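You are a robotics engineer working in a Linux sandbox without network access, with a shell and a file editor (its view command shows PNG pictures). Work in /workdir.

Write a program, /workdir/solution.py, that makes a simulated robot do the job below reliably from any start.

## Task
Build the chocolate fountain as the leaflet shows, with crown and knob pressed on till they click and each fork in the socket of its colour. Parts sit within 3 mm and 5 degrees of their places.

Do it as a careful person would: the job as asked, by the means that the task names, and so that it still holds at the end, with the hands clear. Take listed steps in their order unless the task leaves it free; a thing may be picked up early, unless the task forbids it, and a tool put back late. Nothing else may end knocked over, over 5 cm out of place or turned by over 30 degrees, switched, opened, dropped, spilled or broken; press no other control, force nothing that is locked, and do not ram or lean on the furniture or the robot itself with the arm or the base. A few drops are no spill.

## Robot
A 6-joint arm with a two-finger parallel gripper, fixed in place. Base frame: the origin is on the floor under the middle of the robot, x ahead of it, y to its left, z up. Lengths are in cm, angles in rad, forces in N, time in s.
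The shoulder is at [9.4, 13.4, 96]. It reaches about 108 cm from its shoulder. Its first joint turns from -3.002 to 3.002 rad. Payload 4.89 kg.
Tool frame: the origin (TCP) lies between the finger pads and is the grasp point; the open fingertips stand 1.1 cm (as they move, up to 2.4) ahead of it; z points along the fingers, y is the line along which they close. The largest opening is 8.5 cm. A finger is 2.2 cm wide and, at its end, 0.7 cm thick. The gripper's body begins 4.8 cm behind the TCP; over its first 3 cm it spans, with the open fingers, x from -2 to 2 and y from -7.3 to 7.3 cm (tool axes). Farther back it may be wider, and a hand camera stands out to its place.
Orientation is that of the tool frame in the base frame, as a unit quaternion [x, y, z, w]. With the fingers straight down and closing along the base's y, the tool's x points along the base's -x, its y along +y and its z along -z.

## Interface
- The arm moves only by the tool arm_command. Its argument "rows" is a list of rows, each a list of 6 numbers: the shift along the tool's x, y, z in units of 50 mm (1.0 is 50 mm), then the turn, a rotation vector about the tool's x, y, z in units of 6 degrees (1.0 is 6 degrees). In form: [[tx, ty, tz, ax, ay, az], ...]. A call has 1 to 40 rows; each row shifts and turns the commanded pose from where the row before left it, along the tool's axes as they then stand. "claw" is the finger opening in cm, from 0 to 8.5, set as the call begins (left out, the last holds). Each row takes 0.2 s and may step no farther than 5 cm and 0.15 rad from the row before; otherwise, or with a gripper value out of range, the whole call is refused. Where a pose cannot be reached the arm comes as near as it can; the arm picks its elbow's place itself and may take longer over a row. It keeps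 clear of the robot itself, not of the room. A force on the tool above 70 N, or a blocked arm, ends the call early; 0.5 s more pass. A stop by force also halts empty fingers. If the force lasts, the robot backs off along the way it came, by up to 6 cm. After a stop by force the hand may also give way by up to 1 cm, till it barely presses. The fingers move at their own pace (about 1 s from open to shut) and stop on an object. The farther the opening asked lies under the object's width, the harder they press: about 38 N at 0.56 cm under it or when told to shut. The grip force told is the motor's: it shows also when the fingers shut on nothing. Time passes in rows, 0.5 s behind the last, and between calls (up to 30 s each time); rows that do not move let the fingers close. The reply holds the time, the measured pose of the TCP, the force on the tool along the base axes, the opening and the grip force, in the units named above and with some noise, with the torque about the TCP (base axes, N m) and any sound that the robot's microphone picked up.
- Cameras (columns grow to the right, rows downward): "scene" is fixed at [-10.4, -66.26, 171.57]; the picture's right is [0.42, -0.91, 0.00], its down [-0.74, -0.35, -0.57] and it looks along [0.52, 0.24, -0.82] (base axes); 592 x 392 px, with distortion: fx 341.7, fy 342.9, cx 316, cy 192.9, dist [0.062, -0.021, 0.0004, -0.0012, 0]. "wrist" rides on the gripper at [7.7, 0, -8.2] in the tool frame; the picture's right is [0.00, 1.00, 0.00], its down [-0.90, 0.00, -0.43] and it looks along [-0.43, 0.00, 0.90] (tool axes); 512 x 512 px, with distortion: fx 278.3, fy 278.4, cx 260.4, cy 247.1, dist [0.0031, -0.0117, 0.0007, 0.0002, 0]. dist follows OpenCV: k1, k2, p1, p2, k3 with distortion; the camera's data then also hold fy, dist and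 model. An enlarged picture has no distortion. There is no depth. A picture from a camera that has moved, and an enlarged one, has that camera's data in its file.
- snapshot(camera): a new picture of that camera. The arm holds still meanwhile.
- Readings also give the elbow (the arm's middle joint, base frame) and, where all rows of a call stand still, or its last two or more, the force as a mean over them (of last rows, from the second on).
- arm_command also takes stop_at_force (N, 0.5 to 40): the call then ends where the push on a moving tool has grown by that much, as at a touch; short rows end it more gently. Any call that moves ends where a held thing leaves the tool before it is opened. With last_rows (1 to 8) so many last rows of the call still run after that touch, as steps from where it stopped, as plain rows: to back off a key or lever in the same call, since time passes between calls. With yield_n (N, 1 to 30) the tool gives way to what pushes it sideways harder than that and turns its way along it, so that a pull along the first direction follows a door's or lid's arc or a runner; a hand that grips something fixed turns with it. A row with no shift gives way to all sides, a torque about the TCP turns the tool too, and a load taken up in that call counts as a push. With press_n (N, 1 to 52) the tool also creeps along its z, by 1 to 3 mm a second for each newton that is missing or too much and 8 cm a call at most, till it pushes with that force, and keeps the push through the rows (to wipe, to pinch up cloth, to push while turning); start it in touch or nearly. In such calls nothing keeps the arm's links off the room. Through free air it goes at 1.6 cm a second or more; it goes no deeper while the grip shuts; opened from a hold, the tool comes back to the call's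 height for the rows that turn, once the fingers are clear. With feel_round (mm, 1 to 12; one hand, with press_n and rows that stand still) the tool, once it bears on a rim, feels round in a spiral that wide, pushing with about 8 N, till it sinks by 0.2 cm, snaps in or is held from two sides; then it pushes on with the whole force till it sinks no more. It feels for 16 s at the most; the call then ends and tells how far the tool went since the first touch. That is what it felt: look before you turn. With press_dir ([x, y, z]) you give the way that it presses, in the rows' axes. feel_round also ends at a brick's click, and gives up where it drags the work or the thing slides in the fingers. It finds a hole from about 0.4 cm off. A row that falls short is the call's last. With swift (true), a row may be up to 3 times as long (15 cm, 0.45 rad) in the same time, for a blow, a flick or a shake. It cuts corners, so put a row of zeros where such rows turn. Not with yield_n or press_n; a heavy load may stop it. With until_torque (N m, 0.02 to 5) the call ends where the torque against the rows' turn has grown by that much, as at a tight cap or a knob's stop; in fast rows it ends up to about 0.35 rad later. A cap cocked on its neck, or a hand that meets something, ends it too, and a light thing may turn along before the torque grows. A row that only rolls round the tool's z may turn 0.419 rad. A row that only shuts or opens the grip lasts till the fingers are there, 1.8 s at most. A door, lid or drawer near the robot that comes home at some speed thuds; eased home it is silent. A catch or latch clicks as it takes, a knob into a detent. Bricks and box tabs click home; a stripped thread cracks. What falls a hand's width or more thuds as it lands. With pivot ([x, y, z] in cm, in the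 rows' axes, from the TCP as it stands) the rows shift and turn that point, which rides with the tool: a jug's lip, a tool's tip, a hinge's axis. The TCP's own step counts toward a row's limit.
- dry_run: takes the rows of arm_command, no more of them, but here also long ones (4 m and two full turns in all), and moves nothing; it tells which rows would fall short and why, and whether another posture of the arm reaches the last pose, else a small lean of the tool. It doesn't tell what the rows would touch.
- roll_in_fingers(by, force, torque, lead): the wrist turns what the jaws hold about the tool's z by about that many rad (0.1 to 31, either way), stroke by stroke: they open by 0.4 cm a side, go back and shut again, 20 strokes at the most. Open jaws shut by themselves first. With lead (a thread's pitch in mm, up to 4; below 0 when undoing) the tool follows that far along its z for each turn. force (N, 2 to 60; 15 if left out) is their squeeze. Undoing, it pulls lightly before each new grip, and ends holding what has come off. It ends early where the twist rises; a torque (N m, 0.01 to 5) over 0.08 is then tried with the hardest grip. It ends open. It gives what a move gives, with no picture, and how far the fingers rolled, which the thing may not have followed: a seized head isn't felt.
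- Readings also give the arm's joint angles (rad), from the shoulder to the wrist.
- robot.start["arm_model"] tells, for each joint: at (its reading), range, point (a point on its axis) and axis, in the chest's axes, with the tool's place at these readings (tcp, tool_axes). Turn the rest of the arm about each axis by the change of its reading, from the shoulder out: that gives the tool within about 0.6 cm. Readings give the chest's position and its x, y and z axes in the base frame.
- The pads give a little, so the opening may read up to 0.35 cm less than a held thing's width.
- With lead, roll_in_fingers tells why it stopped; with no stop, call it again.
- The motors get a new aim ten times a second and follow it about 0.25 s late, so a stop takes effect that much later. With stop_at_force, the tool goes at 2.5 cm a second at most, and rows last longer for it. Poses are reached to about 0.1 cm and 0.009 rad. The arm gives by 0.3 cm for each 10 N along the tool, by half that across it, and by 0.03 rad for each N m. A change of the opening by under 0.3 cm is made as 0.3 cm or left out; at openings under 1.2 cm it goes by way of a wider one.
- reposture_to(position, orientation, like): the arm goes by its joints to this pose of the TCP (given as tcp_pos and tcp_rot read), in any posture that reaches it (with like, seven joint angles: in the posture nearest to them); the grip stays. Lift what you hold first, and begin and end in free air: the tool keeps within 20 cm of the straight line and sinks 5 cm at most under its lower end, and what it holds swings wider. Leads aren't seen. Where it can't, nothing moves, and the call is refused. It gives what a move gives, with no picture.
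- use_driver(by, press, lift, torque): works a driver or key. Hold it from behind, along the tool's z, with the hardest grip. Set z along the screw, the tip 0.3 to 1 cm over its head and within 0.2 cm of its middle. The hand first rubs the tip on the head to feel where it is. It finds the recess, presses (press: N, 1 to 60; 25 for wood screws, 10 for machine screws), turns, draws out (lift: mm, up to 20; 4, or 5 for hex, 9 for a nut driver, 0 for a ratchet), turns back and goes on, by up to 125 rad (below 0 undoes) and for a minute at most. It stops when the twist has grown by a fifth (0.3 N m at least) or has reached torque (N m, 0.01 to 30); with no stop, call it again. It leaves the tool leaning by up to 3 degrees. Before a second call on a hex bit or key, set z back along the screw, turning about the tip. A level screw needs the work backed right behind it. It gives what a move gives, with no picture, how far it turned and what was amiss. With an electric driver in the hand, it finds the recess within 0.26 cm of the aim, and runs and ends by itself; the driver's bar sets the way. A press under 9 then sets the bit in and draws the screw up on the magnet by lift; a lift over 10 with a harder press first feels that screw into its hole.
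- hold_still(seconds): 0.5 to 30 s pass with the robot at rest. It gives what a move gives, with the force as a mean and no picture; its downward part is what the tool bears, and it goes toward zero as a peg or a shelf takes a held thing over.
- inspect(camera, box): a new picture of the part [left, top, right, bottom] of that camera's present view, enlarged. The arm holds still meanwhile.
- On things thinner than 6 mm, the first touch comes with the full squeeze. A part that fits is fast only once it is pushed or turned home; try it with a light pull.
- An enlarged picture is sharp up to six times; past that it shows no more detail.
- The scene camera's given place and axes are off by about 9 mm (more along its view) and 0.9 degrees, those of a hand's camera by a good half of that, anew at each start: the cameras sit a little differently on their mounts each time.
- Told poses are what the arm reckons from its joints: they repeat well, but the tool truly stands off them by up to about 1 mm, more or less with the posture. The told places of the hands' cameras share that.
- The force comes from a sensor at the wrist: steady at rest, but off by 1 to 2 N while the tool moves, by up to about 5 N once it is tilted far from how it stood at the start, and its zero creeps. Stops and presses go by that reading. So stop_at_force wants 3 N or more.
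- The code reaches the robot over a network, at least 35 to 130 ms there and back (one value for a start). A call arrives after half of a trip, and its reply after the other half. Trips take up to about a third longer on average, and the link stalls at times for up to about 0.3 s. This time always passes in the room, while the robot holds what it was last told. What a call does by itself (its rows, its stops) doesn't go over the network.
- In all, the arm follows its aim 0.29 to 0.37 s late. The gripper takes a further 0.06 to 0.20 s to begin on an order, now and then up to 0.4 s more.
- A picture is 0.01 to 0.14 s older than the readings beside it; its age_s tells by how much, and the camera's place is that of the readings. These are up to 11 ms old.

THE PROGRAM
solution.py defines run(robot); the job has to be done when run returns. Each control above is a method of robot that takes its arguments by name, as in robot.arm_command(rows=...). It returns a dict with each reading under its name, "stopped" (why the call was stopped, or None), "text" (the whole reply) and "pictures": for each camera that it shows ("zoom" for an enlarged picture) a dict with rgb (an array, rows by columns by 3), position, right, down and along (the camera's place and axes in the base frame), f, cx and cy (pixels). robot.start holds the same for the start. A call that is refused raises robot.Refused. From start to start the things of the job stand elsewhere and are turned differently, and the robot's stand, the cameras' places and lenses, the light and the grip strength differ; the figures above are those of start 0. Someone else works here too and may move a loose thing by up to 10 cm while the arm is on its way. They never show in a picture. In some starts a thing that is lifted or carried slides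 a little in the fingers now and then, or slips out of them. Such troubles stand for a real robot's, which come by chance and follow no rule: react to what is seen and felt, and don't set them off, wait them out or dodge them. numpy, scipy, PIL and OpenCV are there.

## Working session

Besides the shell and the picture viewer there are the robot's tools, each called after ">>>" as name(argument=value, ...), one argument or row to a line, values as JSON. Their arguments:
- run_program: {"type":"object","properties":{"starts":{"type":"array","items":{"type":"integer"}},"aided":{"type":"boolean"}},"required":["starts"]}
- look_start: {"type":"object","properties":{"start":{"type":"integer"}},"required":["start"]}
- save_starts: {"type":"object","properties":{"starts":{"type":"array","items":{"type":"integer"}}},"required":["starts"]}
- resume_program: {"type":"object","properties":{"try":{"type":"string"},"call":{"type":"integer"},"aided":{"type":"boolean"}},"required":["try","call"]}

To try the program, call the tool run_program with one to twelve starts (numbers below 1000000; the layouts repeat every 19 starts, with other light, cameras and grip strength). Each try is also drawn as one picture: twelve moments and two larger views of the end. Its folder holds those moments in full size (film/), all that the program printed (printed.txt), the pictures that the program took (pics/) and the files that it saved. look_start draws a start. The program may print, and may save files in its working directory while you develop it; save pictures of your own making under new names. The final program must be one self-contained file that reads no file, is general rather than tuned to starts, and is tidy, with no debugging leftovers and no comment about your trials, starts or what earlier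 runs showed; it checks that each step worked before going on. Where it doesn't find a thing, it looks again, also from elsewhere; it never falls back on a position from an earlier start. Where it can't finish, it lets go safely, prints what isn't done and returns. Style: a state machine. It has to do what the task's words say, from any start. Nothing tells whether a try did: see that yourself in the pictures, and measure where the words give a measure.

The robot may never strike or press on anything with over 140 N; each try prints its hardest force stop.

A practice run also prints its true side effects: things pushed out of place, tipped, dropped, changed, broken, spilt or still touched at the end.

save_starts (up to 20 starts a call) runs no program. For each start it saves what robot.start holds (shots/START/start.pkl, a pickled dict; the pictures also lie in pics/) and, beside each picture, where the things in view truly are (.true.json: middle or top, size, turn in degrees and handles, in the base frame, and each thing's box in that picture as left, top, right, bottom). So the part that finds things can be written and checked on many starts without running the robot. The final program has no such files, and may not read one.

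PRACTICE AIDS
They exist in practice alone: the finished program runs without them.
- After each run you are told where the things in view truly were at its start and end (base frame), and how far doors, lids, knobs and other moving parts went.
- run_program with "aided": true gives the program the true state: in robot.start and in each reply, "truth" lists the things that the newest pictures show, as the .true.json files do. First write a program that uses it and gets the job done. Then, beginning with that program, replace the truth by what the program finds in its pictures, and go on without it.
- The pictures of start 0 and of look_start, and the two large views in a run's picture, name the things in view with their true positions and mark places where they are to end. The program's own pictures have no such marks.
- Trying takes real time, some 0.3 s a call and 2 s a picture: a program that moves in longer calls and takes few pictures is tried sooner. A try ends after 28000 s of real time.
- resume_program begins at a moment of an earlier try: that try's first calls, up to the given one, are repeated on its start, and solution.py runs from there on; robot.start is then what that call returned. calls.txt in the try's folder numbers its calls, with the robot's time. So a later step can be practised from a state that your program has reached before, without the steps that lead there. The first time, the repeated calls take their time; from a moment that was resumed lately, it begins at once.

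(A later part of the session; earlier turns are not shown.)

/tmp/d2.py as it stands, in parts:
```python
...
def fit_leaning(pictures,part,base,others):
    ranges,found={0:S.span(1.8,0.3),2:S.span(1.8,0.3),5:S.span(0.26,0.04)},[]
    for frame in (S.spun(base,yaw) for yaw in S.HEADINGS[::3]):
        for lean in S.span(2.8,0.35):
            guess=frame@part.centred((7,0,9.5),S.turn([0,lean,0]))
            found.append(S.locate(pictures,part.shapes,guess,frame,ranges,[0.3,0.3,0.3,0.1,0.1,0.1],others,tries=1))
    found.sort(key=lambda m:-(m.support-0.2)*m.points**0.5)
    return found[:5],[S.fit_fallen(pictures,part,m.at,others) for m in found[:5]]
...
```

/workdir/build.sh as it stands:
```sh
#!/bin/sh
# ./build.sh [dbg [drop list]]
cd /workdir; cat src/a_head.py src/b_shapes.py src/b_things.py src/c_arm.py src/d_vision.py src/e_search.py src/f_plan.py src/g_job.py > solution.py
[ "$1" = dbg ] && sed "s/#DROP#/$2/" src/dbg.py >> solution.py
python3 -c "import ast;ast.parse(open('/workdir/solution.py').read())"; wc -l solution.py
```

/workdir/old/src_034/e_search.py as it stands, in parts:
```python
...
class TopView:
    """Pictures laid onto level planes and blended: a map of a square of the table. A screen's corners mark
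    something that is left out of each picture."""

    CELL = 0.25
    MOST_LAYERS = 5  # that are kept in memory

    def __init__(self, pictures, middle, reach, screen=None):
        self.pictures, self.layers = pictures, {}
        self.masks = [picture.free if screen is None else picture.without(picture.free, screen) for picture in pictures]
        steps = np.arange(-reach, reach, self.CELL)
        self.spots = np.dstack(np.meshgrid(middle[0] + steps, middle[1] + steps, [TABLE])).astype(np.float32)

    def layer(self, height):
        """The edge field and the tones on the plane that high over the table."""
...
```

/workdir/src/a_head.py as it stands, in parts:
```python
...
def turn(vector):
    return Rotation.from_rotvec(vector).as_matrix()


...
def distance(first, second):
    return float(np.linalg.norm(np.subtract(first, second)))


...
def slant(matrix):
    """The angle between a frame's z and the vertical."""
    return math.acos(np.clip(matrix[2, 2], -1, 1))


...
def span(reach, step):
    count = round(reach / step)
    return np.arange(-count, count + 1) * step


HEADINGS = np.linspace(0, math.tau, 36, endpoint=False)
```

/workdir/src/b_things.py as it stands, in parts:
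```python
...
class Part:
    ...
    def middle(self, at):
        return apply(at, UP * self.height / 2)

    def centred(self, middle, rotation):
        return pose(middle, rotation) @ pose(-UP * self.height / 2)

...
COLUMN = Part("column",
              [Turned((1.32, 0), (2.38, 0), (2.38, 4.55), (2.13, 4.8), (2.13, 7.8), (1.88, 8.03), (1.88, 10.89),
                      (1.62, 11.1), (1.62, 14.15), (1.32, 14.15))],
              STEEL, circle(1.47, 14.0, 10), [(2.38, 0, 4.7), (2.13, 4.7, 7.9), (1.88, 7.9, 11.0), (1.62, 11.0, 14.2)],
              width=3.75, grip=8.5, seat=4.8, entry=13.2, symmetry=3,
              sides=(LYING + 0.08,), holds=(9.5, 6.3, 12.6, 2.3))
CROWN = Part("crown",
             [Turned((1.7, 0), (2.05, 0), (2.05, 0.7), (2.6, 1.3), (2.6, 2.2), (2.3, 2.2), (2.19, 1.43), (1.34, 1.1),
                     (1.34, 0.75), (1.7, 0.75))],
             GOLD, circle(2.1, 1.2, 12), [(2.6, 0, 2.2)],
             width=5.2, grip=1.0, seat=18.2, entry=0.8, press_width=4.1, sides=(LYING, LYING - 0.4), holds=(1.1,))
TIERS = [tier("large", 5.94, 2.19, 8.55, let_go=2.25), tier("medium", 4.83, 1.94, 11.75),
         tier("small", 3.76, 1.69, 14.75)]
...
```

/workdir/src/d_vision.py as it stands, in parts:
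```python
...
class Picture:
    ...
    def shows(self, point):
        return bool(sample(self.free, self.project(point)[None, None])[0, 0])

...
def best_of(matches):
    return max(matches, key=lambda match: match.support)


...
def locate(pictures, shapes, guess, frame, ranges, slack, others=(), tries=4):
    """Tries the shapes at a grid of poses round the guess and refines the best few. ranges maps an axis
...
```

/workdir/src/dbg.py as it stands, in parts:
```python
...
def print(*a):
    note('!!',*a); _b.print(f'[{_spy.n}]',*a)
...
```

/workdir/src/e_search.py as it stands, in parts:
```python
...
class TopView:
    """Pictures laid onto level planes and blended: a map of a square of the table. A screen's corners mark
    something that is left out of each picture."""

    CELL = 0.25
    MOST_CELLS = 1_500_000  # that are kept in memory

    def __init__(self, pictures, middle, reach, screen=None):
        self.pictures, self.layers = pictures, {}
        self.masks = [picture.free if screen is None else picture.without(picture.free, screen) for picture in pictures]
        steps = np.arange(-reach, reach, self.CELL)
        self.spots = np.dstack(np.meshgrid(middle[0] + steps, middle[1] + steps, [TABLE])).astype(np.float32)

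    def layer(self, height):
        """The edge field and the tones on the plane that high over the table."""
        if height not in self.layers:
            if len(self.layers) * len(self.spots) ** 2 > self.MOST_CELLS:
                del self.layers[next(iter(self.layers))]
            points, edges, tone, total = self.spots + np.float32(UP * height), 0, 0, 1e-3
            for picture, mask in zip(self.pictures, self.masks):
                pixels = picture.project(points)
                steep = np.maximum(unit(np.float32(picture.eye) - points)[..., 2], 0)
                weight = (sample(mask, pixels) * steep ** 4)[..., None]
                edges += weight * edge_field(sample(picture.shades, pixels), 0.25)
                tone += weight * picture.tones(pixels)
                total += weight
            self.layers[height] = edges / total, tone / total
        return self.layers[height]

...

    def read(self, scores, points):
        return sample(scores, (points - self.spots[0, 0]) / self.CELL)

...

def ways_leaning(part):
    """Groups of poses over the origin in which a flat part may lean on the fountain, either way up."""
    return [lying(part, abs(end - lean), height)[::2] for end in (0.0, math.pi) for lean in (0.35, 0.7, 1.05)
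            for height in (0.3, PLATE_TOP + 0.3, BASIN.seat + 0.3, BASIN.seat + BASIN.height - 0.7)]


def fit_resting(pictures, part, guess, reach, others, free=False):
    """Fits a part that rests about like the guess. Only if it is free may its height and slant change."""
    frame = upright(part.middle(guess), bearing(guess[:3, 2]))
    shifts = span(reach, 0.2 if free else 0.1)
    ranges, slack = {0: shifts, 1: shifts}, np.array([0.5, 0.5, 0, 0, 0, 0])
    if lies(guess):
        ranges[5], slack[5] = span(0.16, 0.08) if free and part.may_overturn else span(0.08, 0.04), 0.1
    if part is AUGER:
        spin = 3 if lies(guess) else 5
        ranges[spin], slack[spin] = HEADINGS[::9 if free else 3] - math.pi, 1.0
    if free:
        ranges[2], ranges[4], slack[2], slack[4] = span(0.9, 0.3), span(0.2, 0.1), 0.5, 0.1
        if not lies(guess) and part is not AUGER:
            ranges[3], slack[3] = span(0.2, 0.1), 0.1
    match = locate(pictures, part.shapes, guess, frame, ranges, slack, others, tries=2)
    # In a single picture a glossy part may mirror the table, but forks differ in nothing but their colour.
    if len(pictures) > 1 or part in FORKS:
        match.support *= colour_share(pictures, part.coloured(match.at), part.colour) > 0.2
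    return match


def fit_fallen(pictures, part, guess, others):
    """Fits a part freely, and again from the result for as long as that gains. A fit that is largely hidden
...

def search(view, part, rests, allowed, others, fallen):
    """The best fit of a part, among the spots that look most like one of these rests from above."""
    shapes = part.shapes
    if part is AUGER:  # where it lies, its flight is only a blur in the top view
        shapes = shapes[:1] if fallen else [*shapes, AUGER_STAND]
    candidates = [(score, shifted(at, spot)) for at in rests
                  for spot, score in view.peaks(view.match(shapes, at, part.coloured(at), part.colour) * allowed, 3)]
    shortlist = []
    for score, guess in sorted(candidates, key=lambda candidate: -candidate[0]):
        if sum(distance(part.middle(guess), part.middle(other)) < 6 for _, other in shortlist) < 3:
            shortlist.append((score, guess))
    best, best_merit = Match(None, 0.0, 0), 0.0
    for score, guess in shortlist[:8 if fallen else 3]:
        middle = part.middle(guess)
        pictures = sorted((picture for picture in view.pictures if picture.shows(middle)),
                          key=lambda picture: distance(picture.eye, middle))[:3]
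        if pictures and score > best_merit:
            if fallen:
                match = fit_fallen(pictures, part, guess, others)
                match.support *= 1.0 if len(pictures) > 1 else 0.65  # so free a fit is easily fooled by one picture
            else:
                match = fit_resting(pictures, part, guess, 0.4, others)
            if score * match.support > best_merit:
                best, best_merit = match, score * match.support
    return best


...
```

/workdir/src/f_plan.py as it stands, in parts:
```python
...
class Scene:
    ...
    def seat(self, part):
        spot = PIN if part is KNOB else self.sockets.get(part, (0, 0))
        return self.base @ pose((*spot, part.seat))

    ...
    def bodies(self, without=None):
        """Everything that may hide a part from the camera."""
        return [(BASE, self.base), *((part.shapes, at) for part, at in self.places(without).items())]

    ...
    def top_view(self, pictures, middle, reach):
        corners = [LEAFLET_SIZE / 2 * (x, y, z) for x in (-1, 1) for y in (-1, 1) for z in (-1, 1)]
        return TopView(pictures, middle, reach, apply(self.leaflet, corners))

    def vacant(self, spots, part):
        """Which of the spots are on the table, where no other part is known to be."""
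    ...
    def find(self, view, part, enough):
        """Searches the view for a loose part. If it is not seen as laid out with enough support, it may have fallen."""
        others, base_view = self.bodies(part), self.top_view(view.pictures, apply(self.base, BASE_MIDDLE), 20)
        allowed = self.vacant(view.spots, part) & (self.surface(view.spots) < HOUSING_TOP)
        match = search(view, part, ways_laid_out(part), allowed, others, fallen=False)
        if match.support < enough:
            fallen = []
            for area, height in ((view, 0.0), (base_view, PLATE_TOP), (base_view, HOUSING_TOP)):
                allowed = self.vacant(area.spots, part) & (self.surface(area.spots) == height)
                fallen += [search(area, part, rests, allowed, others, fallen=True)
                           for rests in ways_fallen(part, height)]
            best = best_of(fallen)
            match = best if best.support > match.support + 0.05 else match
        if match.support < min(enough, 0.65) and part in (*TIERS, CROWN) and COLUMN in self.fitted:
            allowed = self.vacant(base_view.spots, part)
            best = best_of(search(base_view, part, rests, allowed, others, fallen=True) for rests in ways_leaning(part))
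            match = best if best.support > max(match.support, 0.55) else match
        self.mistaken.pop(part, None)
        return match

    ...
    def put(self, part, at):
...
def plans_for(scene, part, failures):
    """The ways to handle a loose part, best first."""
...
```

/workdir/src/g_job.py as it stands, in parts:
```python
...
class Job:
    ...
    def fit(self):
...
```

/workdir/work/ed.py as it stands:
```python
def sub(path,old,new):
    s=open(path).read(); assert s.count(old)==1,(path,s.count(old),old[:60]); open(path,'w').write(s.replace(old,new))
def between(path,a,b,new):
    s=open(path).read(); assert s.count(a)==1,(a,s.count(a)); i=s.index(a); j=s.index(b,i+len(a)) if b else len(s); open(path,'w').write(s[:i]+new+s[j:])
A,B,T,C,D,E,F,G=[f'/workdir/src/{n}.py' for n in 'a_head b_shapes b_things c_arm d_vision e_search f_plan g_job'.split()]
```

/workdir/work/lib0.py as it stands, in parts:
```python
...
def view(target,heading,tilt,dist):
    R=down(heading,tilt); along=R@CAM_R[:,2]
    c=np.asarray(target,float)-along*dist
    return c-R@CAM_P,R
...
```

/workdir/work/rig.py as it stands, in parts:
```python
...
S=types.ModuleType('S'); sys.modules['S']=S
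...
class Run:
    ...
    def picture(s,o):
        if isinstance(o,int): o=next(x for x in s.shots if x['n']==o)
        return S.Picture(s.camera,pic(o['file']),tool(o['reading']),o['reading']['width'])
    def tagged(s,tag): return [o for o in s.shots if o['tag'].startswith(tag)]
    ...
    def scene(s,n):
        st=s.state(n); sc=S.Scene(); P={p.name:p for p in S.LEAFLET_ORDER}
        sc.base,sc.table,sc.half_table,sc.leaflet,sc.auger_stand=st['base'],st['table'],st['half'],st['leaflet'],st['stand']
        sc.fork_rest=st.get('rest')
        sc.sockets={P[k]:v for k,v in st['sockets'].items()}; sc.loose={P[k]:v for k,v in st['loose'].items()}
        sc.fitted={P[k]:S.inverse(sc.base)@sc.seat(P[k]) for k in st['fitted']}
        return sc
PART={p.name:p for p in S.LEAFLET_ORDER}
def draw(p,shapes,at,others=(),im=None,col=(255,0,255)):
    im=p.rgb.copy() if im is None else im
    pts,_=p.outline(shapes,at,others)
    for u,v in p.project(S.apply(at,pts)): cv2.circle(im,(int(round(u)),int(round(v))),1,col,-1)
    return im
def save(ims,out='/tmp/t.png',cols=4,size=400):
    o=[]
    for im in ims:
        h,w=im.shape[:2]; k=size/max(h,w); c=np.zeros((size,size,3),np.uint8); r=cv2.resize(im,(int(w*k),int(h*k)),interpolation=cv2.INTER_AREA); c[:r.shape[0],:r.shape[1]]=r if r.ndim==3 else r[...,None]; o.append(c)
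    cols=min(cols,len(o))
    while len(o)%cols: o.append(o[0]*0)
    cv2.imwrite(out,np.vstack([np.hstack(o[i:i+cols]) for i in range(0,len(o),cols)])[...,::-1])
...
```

```bash
cd /workdir; cp -r src old/src_037; cat > /tmp/e1.py <<'EOF'
import sys; sys.path.insert(0,'work')
from ed import *
between(E,'def ways_leaning(part):','def fit_resting(','')
sub(E,'''    MOST_CELLS = 1_500_000  # that are kept in memory
''','''    MOST_LAYERS = 5  # that are kept in memory
''')
sub(E,'if len(self.layers) * len(self.spots) ** 2 > self.MOST_CELLS:','if len(self.layers) >= self.MOST_LAYERS:')
sub(E,'''def search(view, part, rests, allowed, others, fallen):''','''def fit_leaning(pictures, part, base, others):
    """Fits a flat part that lies in the basin or leans on the tiers, trying it all round the column."""
    ranges, slack = {0: span(1.8, 0.3), 2: span(1.8, 0.3), 5: span(0.26, 0.04)}, [0.3, 0.3, 0.3, 0.1, 0.1, 0.1]
    guesses = [part.centred((7, 0, 9.5), turn([0, lean, 0])) for lean in span(2.8, 0.35)]
    fits = [locate(pictures, part.shapes, frame @ guess, frame, ranges, slack, others, tries=1)
            for frame in (spun(base, yaw) for yaw in HEADINGS[::3]) for guess in guesses]
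    fits.sort(key=lambda fit: (0.2 - fit.support) * math.sqrt(fit.points))
    return best_of(fit_fallen(pictures, part, fit.at, others) for fit in fits[:5])


def search(view, part, rests, allowed, others, fallen):''')
sub(E,'''        middle = part.middle(guess)
        pictures = sorted((picture for picture in view.pictures if picture.shows(middle)),
                          key=lambda picture: distance(picture.eye, middle))[:3]
        if pictures and''','''        pictures = view.nearest_pictures(part.middle(guess))
        if pictures and''')
sub(E,'''    def read(self, scores, points):''','''    def nearest_pictures(self, point):
        showing = (picture for picture in self.pictures if picture.shows(point))
        return sorted(showing, key=lambda picture: distance(picture.eye, point))[:3]

    def read(self, scores, points):''')
sub(F,'''        if match.support < min(enough, 0.65) and part in (*TIERS, CROWN) and COLUMN in self.fitted:
            allowed = self.vacant(base_view.spots, part)
            best = best_of(search(base_view, part, rests, allowed, others, fallen=True) for rests in ways_leaning(part))
            match = best if best.support > max(match.support, 0.55) else match
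''','''        pictures = view.nearest_pictures(self.seat(COLUMN)[:3, 3]) if COLUMN in self.fitted else []
        if match.support < min(enough, 0.65) and part in (*TIERS, CROWN) and len(pictures) > 1:
            best = fit_leaning(pictures, part, self.base, others)
            match = best if best.support > max(match.support, 0.58) else match
''')
EOF
python3 /tmp/e1.py; diff <(cat old/src_034/e_search.py) src/e_search.py | head -70; cat runs/037_start145/printed.txt | head -20; grep -n "SEARCH SMALL" runs/037_start1{45,59,63}/log.txt | head -20
```

```text
25c25
<             if len(self.layers) == self.MOST_LAYERS:
---
>             if len(self.layers) >= self.MOST_LAYERS:
63a64,67
>     def nearest_pictures(self, point):
>         showing = (picture for picture in self.pictures if picture.shows(point))
>         return sorted(showing, key=lambda picture: distance(picture.eye, point))[:3]
> 
245a250,259
> def fit_leaning(pictures, part, base, others):
>     """Fits a flat part that lies in the basin or leans on the tiers, trying it all round the column."""
>     ranges, slack = {0: span(1.8, 0.3), 2: span(1.8, 0.3), 5: span(0.26, 0.04)}, [0.3, 0.3, 0.3, 0.1, 0.1, 0.1]
>     guesses = [part.centred((7, 0, 9.5), turn([0, lean, 0])) for lean in span(2.8, 0.35)]
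>     fits = [locate(pictures, part.shapes, frame @ guess, frame, ranges, slack, others, tries=1)
>             for frame in (spun(base, yaw) for yaw in HEADINGS[::3]) for guess in guesses]
>     fits.sort(key=lambda fit: (0.2 - fit.support) * math.sqrt(fit.points))
>     return best_of(fit_fallen(pictures, part, fit.at, others) for fit in fits[:5])
> 
> 
259,261c273
<         middle = part.middle(guess)
<         pictures = sorted((picture for picture in view.pictures if picture.shows(middle)),
<                           key=lambda picture: distance(picture.eye, middle))[:3]
---
>         pictures = view.nearest_pictures(part.middle(guess))
[158] large tier, carry: TEST DROP
[265] medium tier, carry: TEST DROP
[309] medium tier, search: there is no place to look from
[375] small tier, carry: TEST DROP
[400] small tier, examine: it is not where it was seen
[433] small tier, examine: it is not where it was seen
[504] small tier, examine: it is not where it was seen
[556] small tier, examine: it is not where it was seen
[608] small tier, examine: it is not where it was seen
[679] small tier, approach: there is no way to take it
[702] small tier, examine: it is not where it was seen
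[735] small tier, examine: it is not where it was seen
[768] small tier, examine: it is not where it was seen
[801] small tier, examine: it is not where it was seen
[834] small tier, examine: it is not where it was seen
[839] Not done: small tier, crown, blue fork, green fork, yellow fork, red fork.
runs/037_start145/log.txt:218:[378 660s] SEARCH SMALL TIER cpu 77
runs/037_start145/log.txt:707:[681 1419s] SEARCH SMALL TIER cpu 1143
runs/037_start159/log.txt:290:[457 790s] SEARCH SMALL TIER cpu 197
runs/037_start163/log.txt:238:[365 622s] SEARCH SMALL TIER cpu 179
```

```bash
cd /workdir; sed -i 's/if len(self.layers) >= self.MOST_LAYERS:/if len(self.layers) == self.MOST_LAYERS:/' src/e_search.py; cat > /tmp/d3.py <<'EOF'
import sys,time; sys.path.insert(0,'work')
from rig import *
np.set_printoptions(precision=2,suppress=True,linewidth=200)
cases=[('037_start159','small tier'),('037_start163','small tier'),('037_start145','small tier')]
for run,name in cases[int(sys.argv[1])::2]:
    r=Run(run); part=PART[name]; sh=r.tagged('search '+name)[:3]; sc=r.scene(sh[0]['n']); last=part.middle(sc.loose.pop(part))
    ps=[r.picture(o) for o in sh]; t=time.process_time(); m=sc.find(sc.top_view(ps,last,24),part,0.85)
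    print(run,[o['n'] for o in sh],name,round(time.process_time()-t),'%.2f'%m.support,part.middle(m.at),round(np.degrees(S.slant(m.at))),flush=True)
    sc.put(part,m.at)
    plans=list(S.plans_for(sc,part,[]))
    print(len(plans),[(p.fits,round(p.cost),p.width) for p in plans[:4]])
    pickle.dump((m.at,),open(f'/tmp/w_{run}.pkl','wb'))
    save([draw(p,part.shapes,m.at,sc.bodies(part)) for p in ps],f'/tmp/w_{run}.png',3,512)
EOF
(python3 /tmp/d3.py 0 & python3 /tmp/d3.py 1; wait)
```

```text
037_start159 [461, 464, 467] small tier 37 0.71 [ 42.13 -36.88  83.66] 74
037_start163 [369, 372, 375] small tier 38 0.68 [ 54.23 -63.06  83.71] 76
6 [(True, 135, 4.2), (True, 135, 4.2), (True, 135, 4.2), (True, 159, 4.2)]
20 [(True, 76, 4.2), (True, 76, 4.2), (True, 76, 4.2), (True, 80, 4.2)]
037_start145 [382, 385, 388] small tier 39 0.65 [ 46.9  -51.72  83.63] 74
20 [(True, 76, 4.2), (True, 77, 4.2), (True, 77, 4.2), (True, 84, 4.2)]
```

```bash
cd /workdir; ./build.sh dbg "RESUME=('037_start145',378,'small tier')"; sed -n '376,384p' runs/037_start145/calls.txt
```

```text
1998 solution.py
376 656.5 s hold_still
377 658.0 s arm_command
378 659.6 s arm_command
379 661.8 s arm_command
380 661.9 s dry_run
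381 664.2 s arm_command
382 664.3 s snapshot
383 664.5 s dry_run
384 667.2 s arm_command
```

View /tmp/w_037_start145.png

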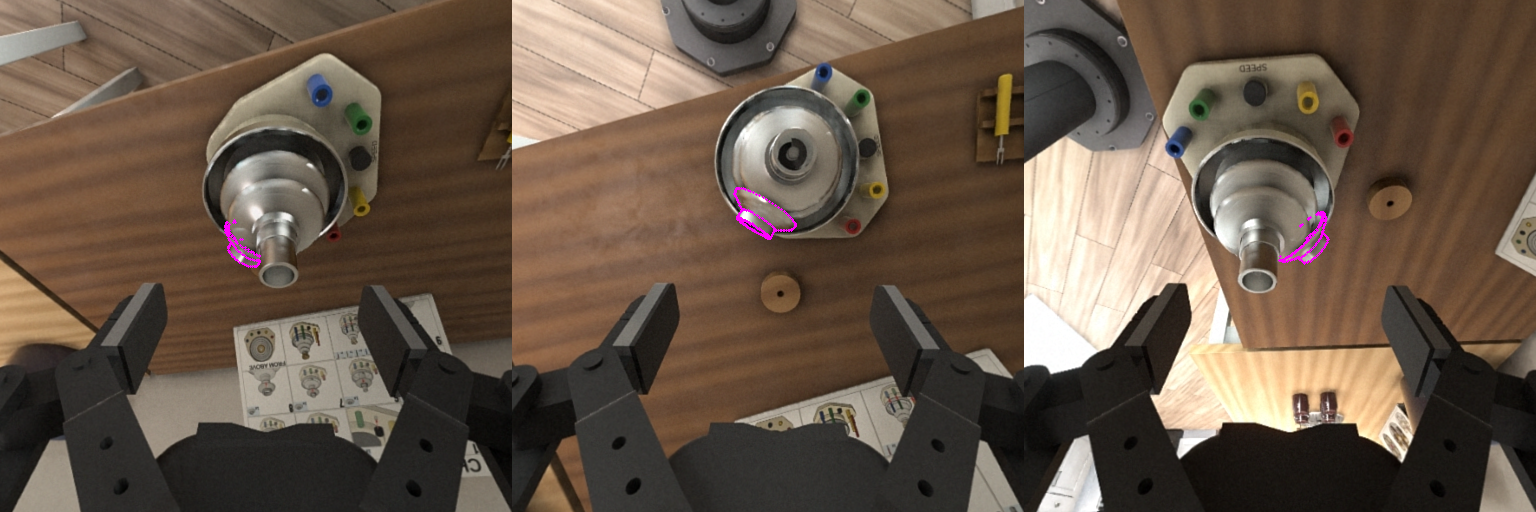

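>>> resume_program(
  try="037_start145",
  call=382,
)

```text
start 145: the program ran to its end; ended at 986 s after 180 calls; force stops 0; side effects: none; picture: runs/038_start145/film.png
truly, at the start (base frame, cm): fountain base middle [48.5, -43.5, 77.5], turned 134.0 degrees; fountain basin middle [69.5, -54.6, 75.7], turned -127.0 degrees; auger middle [55.2, -59.7, 81.0], turned -126.0 degrees; fountain column middle [28.9, -67.0, 81.1], turned -39.0 degrees; large tier middle [37.0, -76.2, 75.2], turned 59.0 degrees; medium tier middle [89.7, -38.9, 75.2], turned 94.0 degrees; small tier middle [92.5, -17.1, 75.2], turned -146.0 degrees; green dipping fork middle [77.2, -19.0, 76.0], turned -144.0 degrees; red dipping fork middle [73.9, -21.4, 76.0], turned -144.0 degrees; blue dipping fork middle [70.7, -23.7, 76.0], turned -144.0 degrees; yellow dipping fork middle [67.3, -26.1, 76.0], turned -144.0 degrees; fountain crown middle [100.7, -8.8, 75.1], turned 67.0 degrees; speed knob middle [78.2, -30.7, 74.9], turned 153.0 degrees
truly, at the end (base frame, cm): fountain base middle [48.5, -43.5, 77.5], turned 134.0 degrees; fountain basin middle [46.6, -45.3, 80.2], turned -136.0 degrees; auger middle [46.6, -45.3, 85.6], turned 128.0 degrees; fountain column middle [46.6, -45.4, 85.9], turned 14.0 degrees; large tier middle [46.6, -45.3, 83.8], turned -76.0 degrees; medium tier middle [46.6, -45.3, 87.0], turned 170.0 degrees; small tier middle [46.6, -45.4, 90.0], turned -150.0 degrees; green dipping fork middle [50.0, -34.6, 81.7], turned -49.0 degrees; red dipping fork middle [57.4, -47.2, 81.7], turned -80.0 degrees; blue dipping fork middle [45.0, -34.6, 81.7], turned -9.0 degrees; yellow dipping fork middle [57.4, -42.1, 81.7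], turned -101.0 degrees; fountain crown middle [46.6, -45.4, 93.3], turned 11.0 degrees; speed knob middle [54.1, -38.0, 76.9], turned 98.0 degrees
[180] The fountain is built.
```

```bash
cd /workdir; grep -v "search fallen" runs/038_start145/log.txt | head -40; ./build.sh dbg "RESUME=('037_start159',457,'small tier')"
```

```text
[0 0s] SEARCH SMALL TIER cpu 0
[9 673s]    search small tier 0.37 52 [44.38, -51.55, 75.25] 0.0 
[9 673s]    seated small tier 0.37 463 [46.42, -45.4, 90.02] 2.2 
[9 673s]      off [-0.17, -0.06, 0.02]
[9 673s]    stuck small tier 0.45 544 [46.64, -45.71, 91.53] 4.4 
[9 673s] EXAMINE SMALL TIER cpu 39
[21 719s]    examined small tier 0.88 685 [46.89, -51.73, 83.69] 74.1 
[21 719s] APPROACH SMALL TIER cpu 42
[22 719s]    plan True 75.5 tilt 59 roll [0.16, 0.03] spin -110
[25 729s]    look small tier 0.92 200 [46.89, -51.73, 83.69] 74.1 
[25 729s] GRASP SMALL TIER cpu 42
[26 729s]    plan True 75.47 tilt 59 roll [0.16, 0.03] spin -110
[29 733s]    look small tier 0.92 189 [46.91, -51.75, 83.69] 74.1 
[32 737s] CARRY SMALL TIER cpu 42
[34 745s] ALIGN SMALL TIER cpu 42
[36 745s]    held small tier 0.88 180 [46.42, -45.28, 95.93] 0.8 
[36 745s]      moved [-0.02, 0.05, 0.01]
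[39 748s] FIT SMALL TIER cpu 43
[40 752s]     stop stopped in row 17: the force on the tool changed by as much  [46.67, -45.45, 92.75] [1.1, -0.1, -0.1] 4.09 
[40 752s]    lowered True [0.03, -0.02, 0.05] 4.09
[42 755s] VERIFY SMALL TIER cpu 43
[44 757s]    seated small tier 0.82 149 [46.62, -45.35, 90.1] 0.2 
[44 757s]      off [0.03, -0.01, 0.1]
[44 757s] CHOOSE SMALL TIER cpu 43
[44 757s] APPROACH CROWN cpu 43
[45 757s]    plan True 45.39 tilt 15 roll [-0.06, 0.09] spin -100
[48 766s]    look crown 0.96 238 [100.62, -8.77, 75.1] 0.0 
[48 766s] GRASP CROWN cpu 43
[49 766s]    plan True 45.39 tilt 15 roll [-0.06, 0.09] spin -100
[52 770s]    look crown 0.93 243 [100.6, -8.78, 75.1] 0.0 
[55 775s] CARRY CROWN cpu 44
[57 783s] ALIGN CROWN cpu 44
[59 783s]    held crown 0.91 250 [46.63, -45.29, 96.97] 0.3 
[59 783s]      moved [0.03, -0.06, -0.05]
[62 787s] FIT CROWN cpu 44
[63 789s]     stop stopped in row 8: the force on the tool changed by as much a [46.64, -45.44, 95.46] [1.4, -0.2, 0.8] 5.21 
[63 789s]    lowered True [0.02, -0.02, 0.02] 5.21
[65 792s] PRESS CROWN cpu 44
[69 803s]     stop stopped in row 26: the force on the tool changed by as much  [46.57, -45.32, 96.76] [1.1, 0.2, 1.0] 4.09 
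[70 806s]     stop stopped in row 13: the force on the tool changed by as much  [46.59, -45.31, 96.65] [1.1, -0.4, 1.7] 4.09 snap
1998 solution.py
```

>>> resume_program(
  try="037_start159",
  call=461,
)

```text
start 159: the program ran to its end; ended at 1114 s after 188 calls; force stops 0; side effects: none; picture: runs/039_start159/film.png
truly, at the start (base frame, cm): fountain base middle [38.7, -40.1, 77.5], turned -164.0 degrees; fountain basin middle [73.5, -24.1, 75.7], turned 138.0 degrees; auger middle [17.4, -58.1, 81.0], turned -138.0 degrees; fountain column middle [10.6, -67.6, 81.1], turned 24.0 degrees; large tier middle [28.8, -68.2, 75.2], turned 115.0 degrees; medium tier middle [90.2, -15.0, 75.2], turned 159.0 degrees; small tier middle [62.2, 1.2, 75.2], turned 44.0 degrees; green dipping fork middle [60.8, -14.5, 76.0], turned -140.0 degrees; red dipping fork middle [57.8, -17.1, 76.0], turned -140.0 degrees; blue dipping fork middle [54.8, -19.7, 76.0], turned -140.0 degrees; yellow dipping fork middle [51.6, -22.4, 76.0], turned -140.0 degrees; fountain crown middle [75.6, 4.7, 75.1], turned -35.0 degrees; speed knob middle [93.5, -2.9, 74.9], turned -173.0 degrees; fork rest middle [56.4, -18.6, 74.9], turned -140.0 degrees
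truly, at the end (base frame, cm): fountain base middle [38.7, -40.1, 77.5], turned -164.0 degrees; fountain basin middle [39.4, -42.7, 80.2], turned 94.0 degrees; auger middle [39.4, -42.7, 85.6], turned -166.0 degrees; fountain column middle [39.5, -42.7, 85.9], turned -44.0 degrees; large tier middle [39.5, -42.7, 83.8], turned -164.0 degrees; medium tier middle [39.5, -42.8, 87.0], turned 84.0 degrees; small tier middle [39.5, -42.7, 90.0], turned -123.0 degrees; green dipping fork middle [31.7, -34.5, 81.7], turned -31.0 degrees; red dipping fork middle [46.2, -34.1, 81.7], turned -58.0 degrees; blue dipping fork middle [29.1, -39.0, 81.7], turned 122.0 degrees; yellow dipping fork middle [41.7, -31.6, 81.7], turned -50.0 degrees; fountain crown middle [39.5, -42.7, 93.3], turned -92.0 degrees; speed knob middle [36.6, -32.6, 76.9], turned 172.0 degrees; leaflet middle [60.5, -55.9, 87.3], turned -137.0 degrees
[188] The fountain is built.
```

```bash
cd /workdir; ./build.sh dbg; cp -r src old/src_040
```

```text
1998 solution.py
```

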